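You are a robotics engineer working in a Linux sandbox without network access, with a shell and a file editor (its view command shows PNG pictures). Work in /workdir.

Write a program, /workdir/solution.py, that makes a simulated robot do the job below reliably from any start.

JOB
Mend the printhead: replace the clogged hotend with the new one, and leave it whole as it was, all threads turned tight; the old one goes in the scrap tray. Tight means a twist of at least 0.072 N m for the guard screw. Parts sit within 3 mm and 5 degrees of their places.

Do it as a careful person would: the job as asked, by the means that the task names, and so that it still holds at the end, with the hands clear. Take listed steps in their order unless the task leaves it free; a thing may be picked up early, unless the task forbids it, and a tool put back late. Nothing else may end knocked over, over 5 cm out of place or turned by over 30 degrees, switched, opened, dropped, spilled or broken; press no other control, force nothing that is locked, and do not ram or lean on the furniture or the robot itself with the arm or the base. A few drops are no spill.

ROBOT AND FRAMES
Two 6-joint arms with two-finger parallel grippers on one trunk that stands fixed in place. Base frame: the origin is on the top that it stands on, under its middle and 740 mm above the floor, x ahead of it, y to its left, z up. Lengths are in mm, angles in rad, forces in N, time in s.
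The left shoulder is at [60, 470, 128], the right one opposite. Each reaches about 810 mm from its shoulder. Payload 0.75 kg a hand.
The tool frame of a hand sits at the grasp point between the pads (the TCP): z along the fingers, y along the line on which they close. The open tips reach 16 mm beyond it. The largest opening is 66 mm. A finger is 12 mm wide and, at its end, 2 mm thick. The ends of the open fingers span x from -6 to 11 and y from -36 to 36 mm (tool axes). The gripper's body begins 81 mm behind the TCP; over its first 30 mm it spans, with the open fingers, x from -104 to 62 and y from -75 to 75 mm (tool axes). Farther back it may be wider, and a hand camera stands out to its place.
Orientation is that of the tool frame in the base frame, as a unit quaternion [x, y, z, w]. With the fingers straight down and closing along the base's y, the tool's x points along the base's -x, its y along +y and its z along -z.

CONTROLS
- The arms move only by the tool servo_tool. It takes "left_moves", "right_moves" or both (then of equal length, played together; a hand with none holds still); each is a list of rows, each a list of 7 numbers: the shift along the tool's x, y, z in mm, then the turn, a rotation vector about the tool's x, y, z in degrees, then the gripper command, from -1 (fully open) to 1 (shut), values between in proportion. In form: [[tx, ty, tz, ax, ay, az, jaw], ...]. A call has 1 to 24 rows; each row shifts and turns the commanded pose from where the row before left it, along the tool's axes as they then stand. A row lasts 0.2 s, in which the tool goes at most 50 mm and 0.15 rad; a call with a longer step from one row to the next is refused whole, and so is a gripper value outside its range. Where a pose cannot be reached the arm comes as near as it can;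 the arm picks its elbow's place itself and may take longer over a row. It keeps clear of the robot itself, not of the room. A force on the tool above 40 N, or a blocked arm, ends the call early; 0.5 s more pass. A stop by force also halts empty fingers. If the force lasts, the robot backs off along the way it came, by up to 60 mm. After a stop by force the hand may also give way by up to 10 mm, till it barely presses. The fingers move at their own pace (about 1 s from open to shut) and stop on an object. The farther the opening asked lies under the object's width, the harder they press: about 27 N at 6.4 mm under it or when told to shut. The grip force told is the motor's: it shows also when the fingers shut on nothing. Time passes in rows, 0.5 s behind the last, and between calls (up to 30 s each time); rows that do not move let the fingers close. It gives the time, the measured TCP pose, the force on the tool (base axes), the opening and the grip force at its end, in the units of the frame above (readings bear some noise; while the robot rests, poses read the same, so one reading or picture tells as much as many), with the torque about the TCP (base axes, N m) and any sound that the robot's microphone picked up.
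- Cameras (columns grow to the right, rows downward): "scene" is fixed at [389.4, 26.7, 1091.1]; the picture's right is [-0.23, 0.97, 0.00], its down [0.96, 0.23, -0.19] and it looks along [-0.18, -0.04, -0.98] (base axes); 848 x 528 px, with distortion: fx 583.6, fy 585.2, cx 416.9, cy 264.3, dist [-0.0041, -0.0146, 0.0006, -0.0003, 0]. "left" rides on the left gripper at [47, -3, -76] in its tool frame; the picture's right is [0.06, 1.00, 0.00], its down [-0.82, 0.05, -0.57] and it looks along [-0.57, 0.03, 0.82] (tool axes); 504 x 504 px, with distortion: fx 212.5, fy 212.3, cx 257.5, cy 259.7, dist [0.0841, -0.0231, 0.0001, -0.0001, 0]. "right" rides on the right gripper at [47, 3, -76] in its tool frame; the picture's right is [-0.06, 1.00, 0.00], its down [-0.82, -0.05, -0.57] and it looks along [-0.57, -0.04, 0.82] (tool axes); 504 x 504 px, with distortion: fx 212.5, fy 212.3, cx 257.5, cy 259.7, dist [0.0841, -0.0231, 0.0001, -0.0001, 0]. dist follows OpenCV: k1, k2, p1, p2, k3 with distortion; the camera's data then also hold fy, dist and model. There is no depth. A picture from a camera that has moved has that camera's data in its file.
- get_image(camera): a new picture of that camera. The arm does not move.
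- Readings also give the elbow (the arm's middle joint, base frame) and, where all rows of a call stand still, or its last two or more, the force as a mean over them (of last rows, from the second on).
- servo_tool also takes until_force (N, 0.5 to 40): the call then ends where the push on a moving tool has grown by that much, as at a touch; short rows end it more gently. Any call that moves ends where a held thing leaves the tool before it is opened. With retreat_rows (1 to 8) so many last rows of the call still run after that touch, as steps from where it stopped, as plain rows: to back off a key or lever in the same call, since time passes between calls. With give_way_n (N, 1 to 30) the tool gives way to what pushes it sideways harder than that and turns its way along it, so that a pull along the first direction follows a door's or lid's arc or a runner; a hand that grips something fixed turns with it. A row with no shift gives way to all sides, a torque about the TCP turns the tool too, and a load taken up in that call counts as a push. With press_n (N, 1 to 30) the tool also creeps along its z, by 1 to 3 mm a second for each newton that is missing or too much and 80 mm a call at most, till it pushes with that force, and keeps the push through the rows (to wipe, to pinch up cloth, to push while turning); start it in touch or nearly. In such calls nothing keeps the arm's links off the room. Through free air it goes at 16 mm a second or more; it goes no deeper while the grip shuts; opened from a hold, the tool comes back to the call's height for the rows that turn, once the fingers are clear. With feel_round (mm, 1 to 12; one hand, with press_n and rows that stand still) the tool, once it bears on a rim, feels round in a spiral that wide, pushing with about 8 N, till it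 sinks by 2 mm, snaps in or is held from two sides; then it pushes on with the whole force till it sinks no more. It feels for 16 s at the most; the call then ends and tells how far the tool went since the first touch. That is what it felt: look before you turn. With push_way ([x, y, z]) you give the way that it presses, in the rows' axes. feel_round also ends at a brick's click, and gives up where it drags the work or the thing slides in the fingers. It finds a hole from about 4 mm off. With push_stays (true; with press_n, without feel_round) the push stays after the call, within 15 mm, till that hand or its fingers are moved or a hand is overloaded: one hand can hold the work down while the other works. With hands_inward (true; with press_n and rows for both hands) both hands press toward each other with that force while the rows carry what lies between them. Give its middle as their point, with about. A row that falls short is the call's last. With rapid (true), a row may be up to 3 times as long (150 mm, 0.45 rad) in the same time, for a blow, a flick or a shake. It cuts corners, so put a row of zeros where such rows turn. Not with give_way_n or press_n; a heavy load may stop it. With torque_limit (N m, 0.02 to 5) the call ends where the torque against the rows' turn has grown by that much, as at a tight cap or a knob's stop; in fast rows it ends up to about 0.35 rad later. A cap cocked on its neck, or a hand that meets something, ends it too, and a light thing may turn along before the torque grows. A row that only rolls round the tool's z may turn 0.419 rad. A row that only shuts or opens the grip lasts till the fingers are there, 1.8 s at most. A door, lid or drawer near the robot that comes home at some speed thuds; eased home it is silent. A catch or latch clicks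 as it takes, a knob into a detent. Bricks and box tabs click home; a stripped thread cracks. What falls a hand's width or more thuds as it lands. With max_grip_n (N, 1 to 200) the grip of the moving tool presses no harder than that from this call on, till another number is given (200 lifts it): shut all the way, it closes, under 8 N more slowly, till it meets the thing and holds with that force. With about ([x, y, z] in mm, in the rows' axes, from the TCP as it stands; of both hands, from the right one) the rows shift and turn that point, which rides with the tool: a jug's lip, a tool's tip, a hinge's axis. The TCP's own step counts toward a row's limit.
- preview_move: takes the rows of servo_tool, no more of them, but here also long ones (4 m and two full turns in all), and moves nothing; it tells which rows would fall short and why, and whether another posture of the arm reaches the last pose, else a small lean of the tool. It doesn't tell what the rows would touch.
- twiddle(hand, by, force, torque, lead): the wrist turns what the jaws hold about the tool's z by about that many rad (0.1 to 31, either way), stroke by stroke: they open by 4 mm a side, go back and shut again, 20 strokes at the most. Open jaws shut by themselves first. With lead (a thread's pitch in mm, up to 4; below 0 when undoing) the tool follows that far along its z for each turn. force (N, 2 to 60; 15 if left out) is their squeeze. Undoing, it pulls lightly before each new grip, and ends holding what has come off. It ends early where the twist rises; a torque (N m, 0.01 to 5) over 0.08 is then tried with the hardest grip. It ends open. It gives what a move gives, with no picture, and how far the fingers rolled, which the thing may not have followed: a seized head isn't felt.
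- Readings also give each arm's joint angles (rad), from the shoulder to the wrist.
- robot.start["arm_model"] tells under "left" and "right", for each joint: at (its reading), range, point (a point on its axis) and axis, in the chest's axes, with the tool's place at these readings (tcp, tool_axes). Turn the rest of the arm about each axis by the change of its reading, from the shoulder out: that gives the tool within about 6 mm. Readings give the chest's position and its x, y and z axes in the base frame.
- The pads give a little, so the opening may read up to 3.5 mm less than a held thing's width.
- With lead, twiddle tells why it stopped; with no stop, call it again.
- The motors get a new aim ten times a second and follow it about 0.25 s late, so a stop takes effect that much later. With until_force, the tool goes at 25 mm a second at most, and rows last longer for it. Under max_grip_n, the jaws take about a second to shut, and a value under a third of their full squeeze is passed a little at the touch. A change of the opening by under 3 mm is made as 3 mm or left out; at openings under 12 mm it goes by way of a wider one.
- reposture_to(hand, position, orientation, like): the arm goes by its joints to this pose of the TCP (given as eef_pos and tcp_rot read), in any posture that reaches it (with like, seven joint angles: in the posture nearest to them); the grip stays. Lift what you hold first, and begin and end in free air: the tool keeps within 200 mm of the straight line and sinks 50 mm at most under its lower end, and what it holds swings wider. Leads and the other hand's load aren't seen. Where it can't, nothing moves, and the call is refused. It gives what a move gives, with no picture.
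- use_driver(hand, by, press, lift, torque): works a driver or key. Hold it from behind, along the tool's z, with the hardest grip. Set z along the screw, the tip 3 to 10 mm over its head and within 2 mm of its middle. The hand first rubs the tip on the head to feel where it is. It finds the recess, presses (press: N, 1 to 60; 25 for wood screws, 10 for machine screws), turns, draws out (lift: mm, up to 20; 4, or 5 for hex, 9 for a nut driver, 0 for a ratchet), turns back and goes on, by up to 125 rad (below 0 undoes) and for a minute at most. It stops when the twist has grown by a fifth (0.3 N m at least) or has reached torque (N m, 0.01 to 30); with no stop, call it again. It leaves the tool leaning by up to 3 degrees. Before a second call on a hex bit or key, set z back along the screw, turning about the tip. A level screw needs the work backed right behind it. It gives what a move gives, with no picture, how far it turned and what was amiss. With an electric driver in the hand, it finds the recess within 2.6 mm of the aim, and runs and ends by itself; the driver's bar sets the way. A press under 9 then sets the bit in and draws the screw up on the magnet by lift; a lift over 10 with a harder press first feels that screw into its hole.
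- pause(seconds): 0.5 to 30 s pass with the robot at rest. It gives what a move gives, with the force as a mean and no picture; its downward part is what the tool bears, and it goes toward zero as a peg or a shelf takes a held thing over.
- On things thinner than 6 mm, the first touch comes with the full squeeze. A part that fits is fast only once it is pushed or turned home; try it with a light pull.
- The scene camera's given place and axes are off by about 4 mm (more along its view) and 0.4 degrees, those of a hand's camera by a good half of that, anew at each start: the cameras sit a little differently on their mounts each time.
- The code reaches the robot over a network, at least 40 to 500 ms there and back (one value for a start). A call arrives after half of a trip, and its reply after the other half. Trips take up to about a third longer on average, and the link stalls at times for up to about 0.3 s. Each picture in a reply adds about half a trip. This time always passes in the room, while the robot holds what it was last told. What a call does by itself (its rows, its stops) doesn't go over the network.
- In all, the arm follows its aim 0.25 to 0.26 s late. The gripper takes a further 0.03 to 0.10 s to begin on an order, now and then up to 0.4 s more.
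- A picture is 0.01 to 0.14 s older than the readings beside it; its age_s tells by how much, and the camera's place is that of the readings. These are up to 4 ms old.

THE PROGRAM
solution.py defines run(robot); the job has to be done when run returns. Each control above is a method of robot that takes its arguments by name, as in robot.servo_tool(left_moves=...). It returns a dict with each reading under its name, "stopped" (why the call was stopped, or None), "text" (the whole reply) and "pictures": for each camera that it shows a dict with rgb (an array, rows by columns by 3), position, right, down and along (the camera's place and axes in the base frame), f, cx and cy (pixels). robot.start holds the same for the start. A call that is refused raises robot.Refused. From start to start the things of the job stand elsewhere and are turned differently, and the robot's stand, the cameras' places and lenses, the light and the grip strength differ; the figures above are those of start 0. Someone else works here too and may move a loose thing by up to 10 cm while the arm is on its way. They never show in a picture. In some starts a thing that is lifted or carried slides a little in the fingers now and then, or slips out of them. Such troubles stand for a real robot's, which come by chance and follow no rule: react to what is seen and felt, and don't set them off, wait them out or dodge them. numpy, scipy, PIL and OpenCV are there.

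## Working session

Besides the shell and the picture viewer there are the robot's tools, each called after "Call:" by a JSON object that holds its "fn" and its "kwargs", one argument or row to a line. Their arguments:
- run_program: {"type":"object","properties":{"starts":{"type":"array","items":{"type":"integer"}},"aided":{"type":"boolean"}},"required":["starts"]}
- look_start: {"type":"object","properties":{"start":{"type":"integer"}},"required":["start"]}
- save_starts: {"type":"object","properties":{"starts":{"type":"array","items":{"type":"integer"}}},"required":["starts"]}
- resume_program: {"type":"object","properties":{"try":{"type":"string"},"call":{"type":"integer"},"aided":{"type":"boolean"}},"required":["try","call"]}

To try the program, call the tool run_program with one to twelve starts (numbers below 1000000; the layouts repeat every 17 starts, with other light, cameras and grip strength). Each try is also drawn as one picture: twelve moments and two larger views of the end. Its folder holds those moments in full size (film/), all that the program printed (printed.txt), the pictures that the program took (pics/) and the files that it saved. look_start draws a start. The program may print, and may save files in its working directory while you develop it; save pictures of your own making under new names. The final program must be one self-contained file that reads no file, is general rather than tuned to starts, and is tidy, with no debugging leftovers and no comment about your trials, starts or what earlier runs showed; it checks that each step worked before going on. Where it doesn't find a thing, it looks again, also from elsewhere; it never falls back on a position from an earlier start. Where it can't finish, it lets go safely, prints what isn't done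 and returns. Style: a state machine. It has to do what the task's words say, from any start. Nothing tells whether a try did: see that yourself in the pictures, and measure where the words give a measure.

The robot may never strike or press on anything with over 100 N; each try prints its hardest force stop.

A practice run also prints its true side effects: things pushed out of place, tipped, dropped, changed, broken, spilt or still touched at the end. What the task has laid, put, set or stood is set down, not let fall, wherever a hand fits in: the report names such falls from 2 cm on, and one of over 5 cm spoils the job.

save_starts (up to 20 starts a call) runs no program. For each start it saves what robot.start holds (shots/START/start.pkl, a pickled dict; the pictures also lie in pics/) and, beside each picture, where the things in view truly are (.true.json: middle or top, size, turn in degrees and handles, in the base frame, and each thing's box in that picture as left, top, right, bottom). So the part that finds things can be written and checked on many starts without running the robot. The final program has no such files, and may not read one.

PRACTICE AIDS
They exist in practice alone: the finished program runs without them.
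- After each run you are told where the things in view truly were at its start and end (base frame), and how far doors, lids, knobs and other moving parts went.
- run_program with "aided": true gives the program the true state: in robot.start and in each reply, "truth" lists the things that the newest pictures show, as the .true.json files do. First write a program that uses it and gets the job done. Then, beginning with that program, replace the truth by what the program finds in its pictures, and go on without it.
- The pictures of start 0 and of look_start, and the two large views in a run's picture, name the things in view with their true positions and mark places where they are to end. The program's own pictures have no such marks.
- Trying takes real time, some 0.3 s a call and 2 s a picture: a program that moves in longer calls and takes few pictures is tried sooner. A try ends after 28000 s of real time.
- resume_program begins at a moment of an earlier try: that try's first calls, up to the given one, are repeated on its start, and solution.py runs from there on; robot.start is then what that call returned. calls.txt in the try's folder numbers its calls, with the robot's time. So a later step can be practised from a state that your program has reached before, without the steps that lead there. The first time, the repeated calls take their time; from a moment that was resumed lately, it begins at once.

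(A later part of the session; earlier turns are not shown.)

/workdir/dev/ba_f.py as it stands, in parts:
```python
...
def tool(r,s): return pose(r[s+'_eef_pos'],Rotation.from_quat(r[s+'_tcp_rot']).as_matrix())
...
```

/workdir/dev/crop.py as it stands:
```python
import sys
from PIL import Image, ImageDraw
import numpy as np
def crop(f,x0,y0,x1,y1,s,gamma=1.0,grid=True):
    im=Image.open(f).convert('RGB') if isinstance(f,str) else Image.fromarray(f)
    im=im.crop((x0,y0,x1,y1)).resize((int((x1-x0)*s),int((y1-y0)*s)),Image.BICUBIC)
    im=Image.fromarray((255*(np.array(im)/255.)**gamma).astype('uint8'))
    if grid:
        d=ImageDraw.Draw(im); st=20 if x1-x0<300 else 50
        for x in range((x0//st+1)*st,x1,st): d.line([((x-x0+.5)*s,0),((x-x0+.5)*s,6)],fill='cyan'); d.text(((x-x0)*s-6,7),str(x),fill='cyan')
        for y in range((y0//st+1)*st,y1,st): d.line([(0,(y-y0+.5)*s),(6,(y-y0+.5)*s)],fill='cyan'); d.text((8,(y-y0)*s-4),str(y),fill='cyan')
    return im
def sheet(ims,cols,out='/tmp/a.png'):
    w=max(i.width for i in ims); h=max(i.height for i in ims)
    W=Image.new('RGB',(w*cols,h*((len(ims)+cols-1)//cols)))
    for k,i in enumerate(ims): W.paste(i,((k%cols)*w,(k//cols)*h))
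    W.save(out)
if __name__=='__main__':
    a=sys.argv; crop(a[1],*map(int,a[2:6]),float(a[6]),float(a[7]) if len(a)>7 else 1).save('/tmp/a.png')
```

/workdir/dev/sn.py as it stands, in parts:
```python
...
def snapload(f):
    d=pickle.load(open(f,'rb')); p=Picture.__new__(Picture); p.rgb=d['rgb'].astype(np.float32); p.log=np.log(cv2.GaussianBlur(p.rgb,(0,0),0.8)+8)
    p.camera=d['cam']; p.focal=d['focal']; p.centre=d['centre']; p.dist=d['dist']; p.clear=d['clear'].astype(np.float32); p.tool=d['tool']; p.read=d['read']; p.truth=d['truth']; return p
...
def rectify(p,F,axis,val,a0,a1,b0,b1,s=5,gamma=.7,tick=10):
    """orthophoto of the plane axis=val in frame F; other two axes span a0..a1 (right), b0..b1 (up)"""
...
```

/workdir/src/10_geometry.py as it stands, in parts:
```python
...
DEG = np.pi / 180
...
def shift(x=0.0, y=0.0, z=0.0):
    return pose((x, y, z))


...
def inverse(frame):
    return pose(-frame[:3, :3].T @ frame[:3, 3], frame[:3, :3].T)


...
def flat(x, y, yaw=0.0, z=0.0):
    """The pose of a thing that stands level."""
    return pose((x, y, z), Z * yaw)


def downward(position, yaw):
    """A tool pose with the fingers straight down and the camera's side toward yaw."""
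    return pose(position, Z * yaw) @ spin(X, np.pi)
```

View /tmp/a.png

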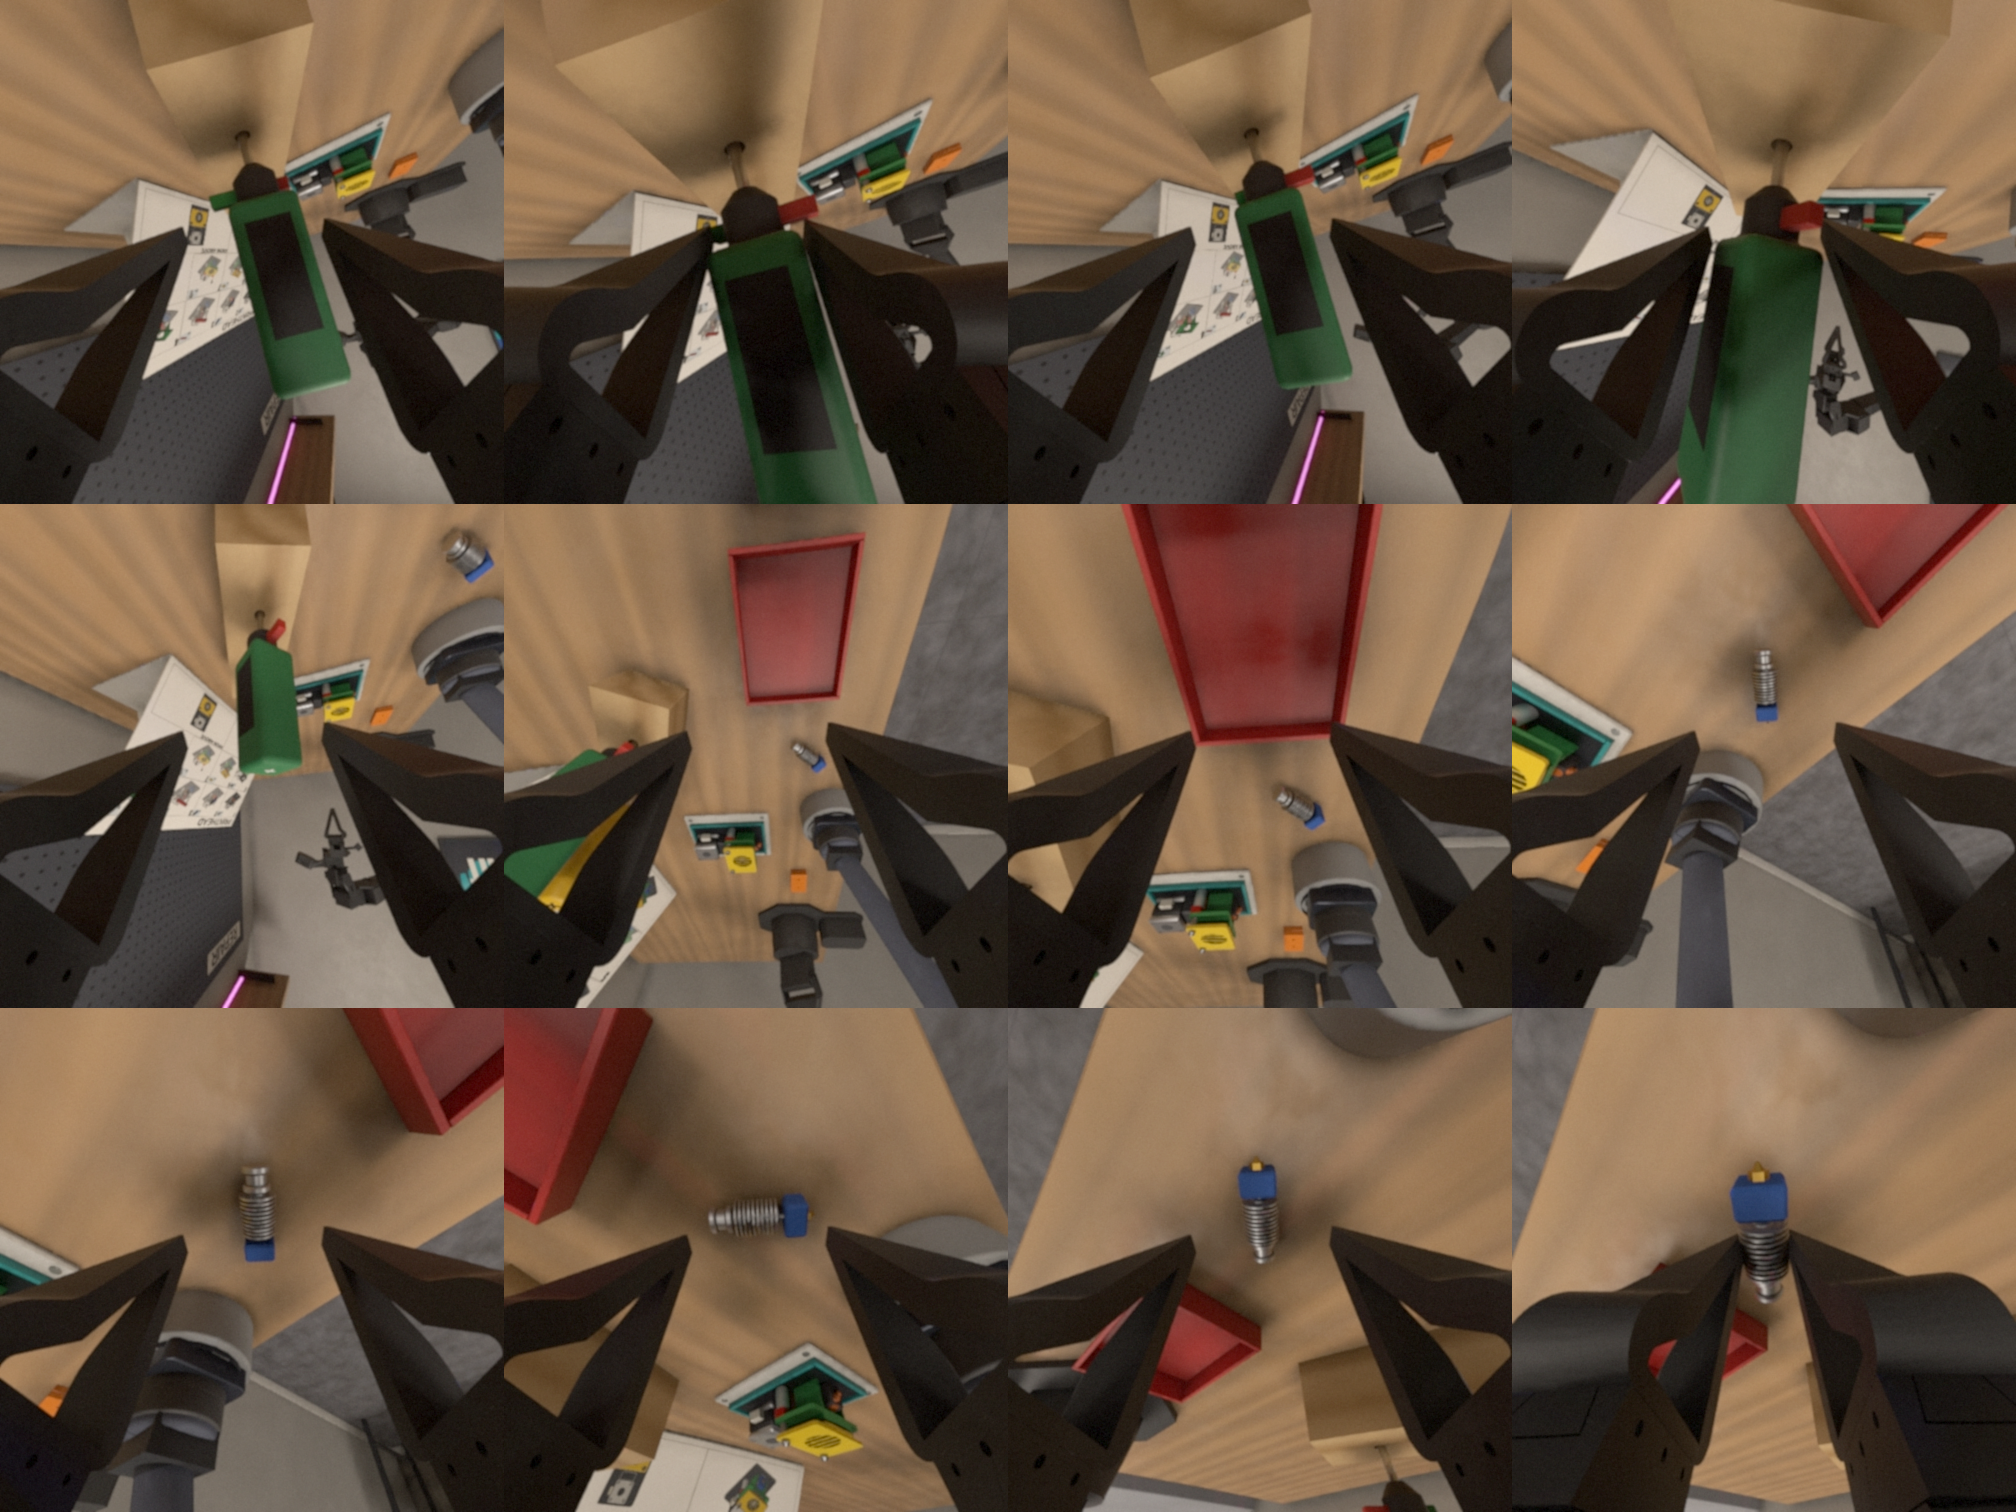

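```bash
cd /workdir
cat > /tmp/v.py <<'E'
exec(open('/workdir/dev/sn.py').read())
L=lambda n:snapload(f'/workdir/runs/042_start2/s_{n}.pkl')
P=flat(41,-123,-43*DEG,-12)@shift(32,0,0)
h6=L('h6'); G=downward((-29,0,34),np.pi)@shift(-3.8,0,0); Ph=h6.tool@inverse(G)
B=flat(261,-151,69*DEG); T=flat(68,-275,0)
sheet([rectify(L('h4'),P,2,34,-75,15,-20,20,7,.6,5),rectify(L('h4'),P,2,23,-75,15,-20,20,7,.6,5),rectify(L('h2'),P,2,23,-75,15,-20,20,7,.6,5),rectify(h6,Ph,2,34,-75,15,-20,20,7,.6,5),
 rectify(L('d5'),B,2,70,-110,100,-45,45,3,.8,10),rectify(L('t0'),T,2,26,-105,105,-10,80,3,.8,10)],2)
E
python3 /tmp/v.py
```

```text
(no output)
```

View /tmp/a.png

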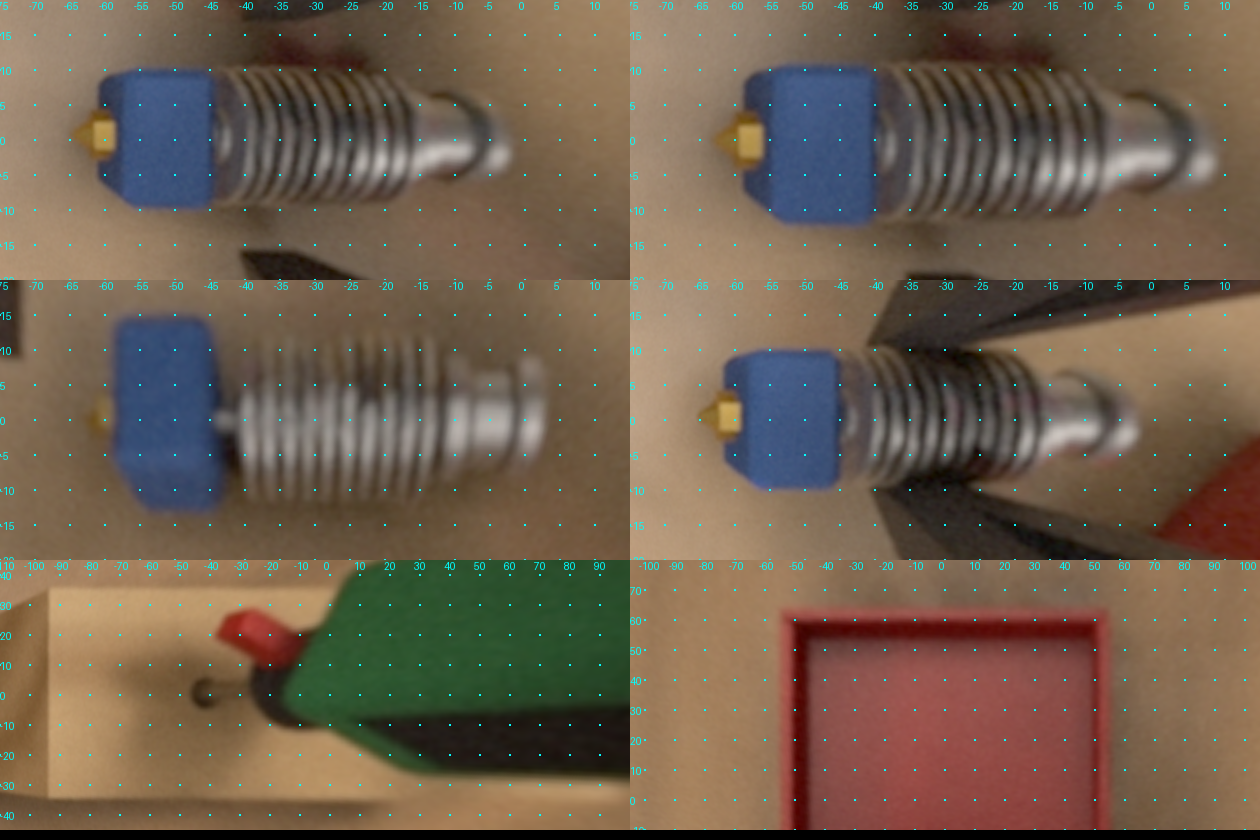

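```bash
cd /workdir && ls && wc -l src/*.py dev/*.py
```

```text
__pycache__
dev
pics
runs
shots
show.py
solution.py
src
start0
   76 src/10_geometry.py
  243 src/20_vision.py
   73 src/30_shapes.py
  217 src/40_arm.py
   59 dev/ba0.py
   58 dev/ba_f.py
   39 dev/base0.py
   19 dev/crop.py
   31 dev/dbg.py
   20 dev/e1.py
   13 dev/e10.py
   20 dev/e11.py
   18 dev/e12.py
   18 dev/e13.py
   16 dev/e14.py
   23 dev/e15.py
   11 dev/e16.py
   13 dev/e17.py
   17 dev/e18.py
   15 dev/e19.py
   26 dev/e2.py
   14 dev/e20.py
   16 dev/e21.py
   16 dev/e22.py
   16 dev/e23.py
   15 dev/e24.py
   26 dev/e25.py
   15 dev/e26.py
   15 dev/e27.py
   26 dev/e28.py
   23 dev/e29.py
   42 dev/e3.py
   21 dev/e4.py
   15 dev/e5.py
   18 dev/e6.py
   22 dev/e7.py
   14 dev/e8.py
   18 dev/e9.py
   20 dev/kin.py
   19 dev/lay.py
   13 dev/plot.py
   24 dev/sn.py
   44 dev/vis0.py
   89 dev/x.py
 1566 total
```

```bash
cd /workdir && cat src/10_geometry.py src/20_vision.py
```

```text
import cv2
import numpy as np
from scipy.spatial.transform import Rotation

# --------------------------------------------------------------------------- geometry
# Poses are 4 x 4 matrices; lengths are in mm and angles in rad.

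X, Y, Z = np.eye(3)
DEG = np.pi / 180


def pose(position=(0, 0, 0), turn=(0, 0, 0)):
    """A pose from a position and a rotation (a rotation vector or a matrix)."""
    out = np.eye(4)
    turn = np.asarray(turn, float)
    out[:3, :3] = turn if turn.ndim == 2 else cv2.Rodrigues(turn)[0]
    out[:3, 3] = position
    return out


def shift(x=0.0, y=0.0, z=0.0):
    return pose((x, y, z))


def spin(axis, angle):
    return pose(turn=np.asarray(axis, float) * angle)


def inverse(frame):
    return pose(-frame[:3, :3].T @ frame[:3, 3], frame[:3, :3].T)


def apply(frame, points):
    return np.asarray(points, float) @ frame[:3, :3].T + frame[:3, 3]


def turn_of(frame):
    return Rotation.from_matrix(frame[:3, :3]).as_rotvec()


def twist_of(frame):
    return np.r_[frame[:3, 3], turn_of(frame)]


def from_twist(twist):
    return pose(twist[:3], twist[3:])


def yaw_of(frame):
    return np.arctan2(frame[1, 0], frame[0, 0])


def tilt_of(frame):
    return np.arccos(min(1.0, abs(frame[2, 2])))


def wrap(angle):
    return (angle + np.pi) % (2 * np.pi) - np.pi


def norm(vector):
    return float(np.linalg.norm(vector))


def unit(vectors):
    return vectors / (np.linalg.norm(vectors, axis=-1, keepdims=True) + 1e-12)


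def flat(x, y, yaw=0.0, z=0.0):
    """The pose of a thing that stands level."""
    return pose((x, y, z), Z * yaw)


def downward(position, yaw):
    """A tool pose with the fingers straight down and the camera's side toward yaw."""
    return pose(position, Z * yaw) @ spin(X, np.pi)


# --------------------------------------------------------------------------- pictures and outlines
# A colour is a weighting of log(r, g, b) that is higher on a thing than around it, so that
# neither the light's strength nor its cast matters.

TEAL = (-1.0, 0.5, 0.5)
YELLOW = (0.3, 0.7, -1.0)
GREEN = (-0.6, 1.0, -0.4)
RED = (1.0, -0.7, -0.3)
BLUE = (-0.7, -0.3, 1.0)
ORANGE = (1.0, -0.4, -0.6)
PALE = (-0.7, 0.0, 1.0)
DARK = (-0.33, -0.33, -0.33)
BRIGHT = (0.33, 0.33, 0.33)


def sample(image, pixels):
    """The image's values at sub-pixel places."""
    shape = pixels.shape[:-1]
    grid = pixels.reshape(shape[0], -1, 2).astype(np.float32)
    values = cv2.remap(image, grid[..., 0], grid[..., 1], cv2.INTER_LINEAR, borderMode=cv2.BORDER_REPLICATE)
    return values.reshape(shape + image.shape[2:])


class Picture:
    """A picture with its lens, the camera's pose as best known, and the part that fingers hide."""

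    def __init__(self, data):
        self.rgb = np.asarray(data["rgb"], np.float32)[..., :3]
        self.log = np.log(cv2.GaussianBlur(self.rgb, (0, 0), 0.8) + 8)
        axes = np.column_stack([data["right"], data["down"], data["along"]])
        self.camera = pose(data["position"], Rotation.from_matrix(axes).as_matrix())
        self.focal = np.array([data["f"], data.get("fy", data["f"])], float)
        self.centre = np.array([data["cx"], data["cy"]], float)
        self.dist = np.array(data.get("dist", np.zeros(5)), float)
        self.clear = np.zeros(self.rgb.shape[:2], np.float32)
        self.clear[3:-3, 3:-3] = 1

    def project(self, points):
        """Pixels of points given in the camera's frame."""
        plane = points[..., :2] / np.maximum(points[..., 2:], 1e-3)
        x, y = plane[..., 0], plane[..., 1]
        r2 = np.minimum(x * x + y * y, 3.2)
        k1, k2, p1, p2, k3 = self.dist
        gain = 1 + r2 * (k1 + r2 * (k2 + r2 * k3))
        bent = [x * gain + 2 * p1 * x * y + p2 * (r2 + 2 * x * x), y * gain + p1 * (r2 + 2 * y * y) + 2 * p2 * x * y]
        return np.clip(np.stack(bent, -1) * self.focal + self.centre, -5000, 5000)

    def pixels(self, points):
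        """Pixels of points given in the base frame."""
        return self.project(apply(inverse(self.camera), points))

    def rays(self, pixels):
        """Unit rays, in the base frame, through pixels."""
        lens = np.array([[self.focal[0], 0, self.centre[0]], [0, self.focal[1], self.centre[1]], [0, 0, 1]])
        plane = cv2.undistortPoints(np.asarray(pixels, float).reshape(-1, 1, 2), lens, self.dist).reshape(-1, 2)
        return unit(np.c_[plane, np.ones(len(plane))]) @ self.camera[:3, :3].T

    def on_level(self, pixels, height):
        """Where the rays through pixels meet a level plane."""
        rays = self.rays(pixels)
        return self.camera[:3, 3] + rays * ((height - self.camera[2, 3]) / np.minimum(rays[:, 2:], -0.02))

    def shows(self, points):
        """Which points of the base frame lie in the picture, clear of the fingers."""
        return sample(self.clear, self.pixels(points)) > 0.99


def rectangle(x0, x1, y0, y1, step=5.0, margin=3.0):
    """Points round a rectangle, with their outward directions."""
    xs = np.linspace(x0 + margin, x1 - margin, max(2, int((x1 - x0 - 2 * margin) / step) + 1))
    ys = np.linspace(y0 + margin, y1 - margin, max(2, int((y1 - y0 - 2 * margin) / step) + 1))
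    return np.array([(x1, y, 1, 0) for y in ys] + [(x0, y, -1, 0) for y in ys]
                    + [(x, y1, 0, 1) for x in xs] + [(x, y0, 0, -1) for x in xs], float)


def circle(x, y, radius, count=12):
    angles = (np.arange(count) + 0.5) * 2 * np.pi / count
    out = np.c_[np.cos(angles), np.sin(angles)]
    return np.c_[out * radius + (x, y), out]


def hole(ring):
    return ring * (1, 1, -1, -1)


def edges(points, outward, along, colour):
    """Rows of edge samples: point, direction off the thing, direction along the edge, colour."""
    return np.hstack([np.broadcast_to(part, np.shape(points)) for part in (points, outward, along, colour)])


def outline(ring, low, high, eye, colour):
    """The outline of an upright prism as seen from eye; a foot or top given as None is left out."""
    facing = ((eye[:2] - ring[:, :2]) * ring[:, 2:]).sum(1) > 0
    height = np.where(facing, np.nan if low is None else low, np.nan if high is None else high)
    ring, height = ring[~np.isnan(height)], height[~np.isnan(height)]
    outward = np.c_[ring[:, 2:], np.zeros(len(ring))]
    return edges(np.c_[ring[:, :2], height], outward, np.cross(outward, Z), colour)


def silhouette(box, radius, eye, colour, step=4.0):
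    """The outline, as seen from eye, of a box (x0, x1, y0, y1, z0, z1) whose edges are rounded."""
    core = np.reshape(box, (3, 2)) + (radius, -radius)
    rows = [np.zeros((0, 12))]
    for run, first, second in ((0, 1, 2), (1, 2, 0), (2, 0, 1)):
        low, high = core[run]
        count = int((high - low) / step)
        for a, b in ((0, 0), (0, 1), (1, 0), (1, 1)):
            out_a, out_b = np.eye(3)[first] * (2 * a - 1), np.eye(3)[second] * (2 * b - 1)
            points = np.zeros((count, 3))
            points[:, run] = low + (np.arange(count) + 0.5) * (high - low) / max(count, 1)
            points[:, first], points[:, second] = core[first, a], core[second, b]
            normal = unit(np.cross(np.eye(3)[run], points - eye))
            normal *= np.where(normal @ (out_a + out_b) < 0, -1, 1)[:, None]
            on_rim = (normal @ out_a > -0.03) & (normal @ out_b > -0.03)
            rows.append(edges(points + radius * normal, normal, np.eye(3)[run], colour)[on_rim])
    return np.vstack(rows)


class Shape:
    """A thing's look: edges(eye) gives its edge samples, boxes (x0, x1, y0, y1, z0, z1) what it hides."""

    def __init__(self, edges_from, boxes=()):
        self.edges = edges_from
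        self.boxes = np.array(boxes, float).reshape(-1, 3, 2)

    def hides(self, points, eye):
        if not len(self.boxes):
            return np.zeros(len(points), bool)
        way = eye - points
        way[np.abs(way) < 1e-6] = 1e-6
        cuts = (self.boxes[:, None] - points[None, :, :, None]) / way[None, :, :, None]
        enter, leave = cuts.min(3).max(2), cuts.max(3).min(2)
        return ((enter < leave) & (leave > 0.03) & (enter < 1)).any(0)


def visible_edges(picture, placed):
    """For (shape, pose in the camera's frame) pairs: the edge samples of each that the picture can show."""
    eyes = [inverse(frame)[:3, 3] for _, frame in placed]
    found = []
    for (shape, frame), eye in zip(placed, eyes):
        rows = np.vstack(shape.edges(eye))
        if len(rows):
            points = apply(frame, rows[:, :3])
            shown = (sample(picture.clear, picture.project(points)) > 0.99) & (points[:, 2] > 10)
            for (other, other_frame), other_eye in zip(placed, eyes):
                if other is not shape:
                    shown &= ~other.hides(apply(inverse(other_frame), points), other_eye)
            rows = rows[shown]
        found.append(rows)
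    return found


def find_steps(picture, frame, rows, reach):
    """Looks across each edge sample for its step of colour: gives places, normals and which were found."""
    spot = picture.project(apply(frame, rows[:, :3]))
    along = unit(picture.project(apply(frame, rows[:, :3] + 0.1 * rows[:, 6:9])) - spot)
    outward = picture.project(apply(frame, rows[:, :3] + 0.1 * rows[:, 3:6])) - spot
    normal = along[:, ::-1] * (-1, 1)
    normal *= np.where((normal * outward).sum(1, keepdims=True) < 0, -1, 1)
    offsets = np.arange(-reach - 2, reach + 2.01, 0.5)
    across = spot[:, None] + normal[:, None] * offsets[:, None]
    profile = sum(sample(picture.rgb, across + along[:, None] * k) for k in (-1, 0, 1)) / 3
    feature = (np.log(profile + 8) * rows[:, None, 9:]).sum(2)
    steps = feature[:, 1:-7] - feature[:, 7:-1]
    every = np.arange(len(rows))
    best = (np.minimum(steps, 0.35) + 0.2 * steps - 0.06 * (offsets[4:-4] / reach) ** 2).argmax(1)
    found = steps[every, best] > 0.12
    best += 4
    blend = (profile * unit(profile[every, best - 3] - profile[every, best + 3])[:, None]).sum(2)
    slope = blend[:, :-2] - blend[:, 2:]
    near = np.clip(best[:, None] - 1 + np.arange(-2, 3), 1, slope.shape[1] - 2)
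    peak = near[every, slope[every[:, None], near].argmax(1)]
    before, at, after = (slope[every, peak + k] for k in (-1, 0, 1))
    offset = offsets[peak + 1] + 0.5 * np.clip(0.5 * (before - after) / np.minimum(before - 2 * at + after, -1e-3), -1, 1)
    return spot + normal * offset[:, None], normal, found


class Fit:
    """Fits the unknowns of a scene to a picture's edges.

    scene(x) lists (shape, pose in the camera's frame); x is expected within sigma of zero.
    Afterwards hits and shown count, for each shape, the edge samples that match and that are in view.
    """

    def __init__(self, picture, scene, sigma, reaches=(5, 3, 2, 1.5), start=None):
        self.sigma = np.asarray(sigma, float)
        self.x = np.zeros(len(sigma)) if start is None else np.array(start, float)
        for reach in reaches:
            self.refine(picture, scene, reach)
        self.share = self.hits / np.maximum(self.shown, 1)
        self.spread = np.sqrt(np.diag(self.covariance))

    def refine(self, picture, scene, reach):
        placed = scene(self.x)
        groups = visible_edges(picture, placed)
        self.shown = np.array([len(rows) for rows in groups])
        self.hits = np.zeros(len(groups), int)
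        self.covariance = np.diag(self.sigma ** 2)
        matches = []
        for index, rows in enumerate(groups):
            if len(rows):
                spot, normal, found = find_steps(picture, placed[index][1], rows, reach)
                if found.any():
                    matches.append((index, rows[found, :3], spot[found], normal[found]))
        if not matches:
            return

        def misses(x):
            frames = scene(x)
            return np.concatenate([((picture.project(apply(frames[index][1], points)) - spot) * normal).sum(1)
                                   for index, points, spot, normal in matches])

        miss = misses(self.x)
        nudges = np.diag(self.sigma * 1e-3)
        slopes = np.column_stack([misses(self.x + nudge) - miss for nudge in nudges]) * 1e3
        change, left = np.zeros(len(self.x)), miss
        for scale in np.geomspace(reach, max(0.35, reach / 6), 8):
            weight = 1 / (1 + (left / scale) ** 2) ** 2 / 0.6 ** 2
            information = slopes.T @ (slopes * weight[:, None]) + np.eye(len(self.x))
            change = -np.linalg.solve(information, slopes.T @ (weight * miss) + self.x / self.sigma)
            left = miss + slopes @ change
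        self.x = self.x + change * self.sigma
        self.covariance = np.linalg.inv(information) * np.outer(self.sigma, self.sigma)
        owner = np.concatenate([np.full(len(points), index) for index, points, _, _ in matches])
        self.hits = np.bincount(owner[np.abs(left) < 0.8], minlength=len(groups))


def contrast(picture, shape, frames, width):
    """How well the shape's colours stand out at each of some like poses (given in the camera's frame)."""
    frames = np.asarray(frames)
    rows = np.vstack(shape.edges(inverse(frames[len(frames) // 2])[:3, 3]))
    rows = rows[::1 + len(rows) // 120]
    turns, places = frames[:, :3, :3].transpose(0, 2, 1), frames[:, None, :3, 3]
    inner = picture.project((rows[:, :3] - width * rows[:, 3:6]) @ turns + places)
    outer = picture.project((rows[:, :3] + width * rows[:, 3:6]) @ turns + places)
    step = ((sample(picture.log, inner) - sample(picture.log, outer)) * rows[:, 9:]).sum(2)
    return (np.clip(step, -0.15, 0.4) * sample(picture.clear, inner) * sample(picture.clear, outer)).mean(1)


def grid(*axes):
    return np.stack(np.meshgrid(*axes, indexing="ij"), -1).reshape(-1, len(axes))
```

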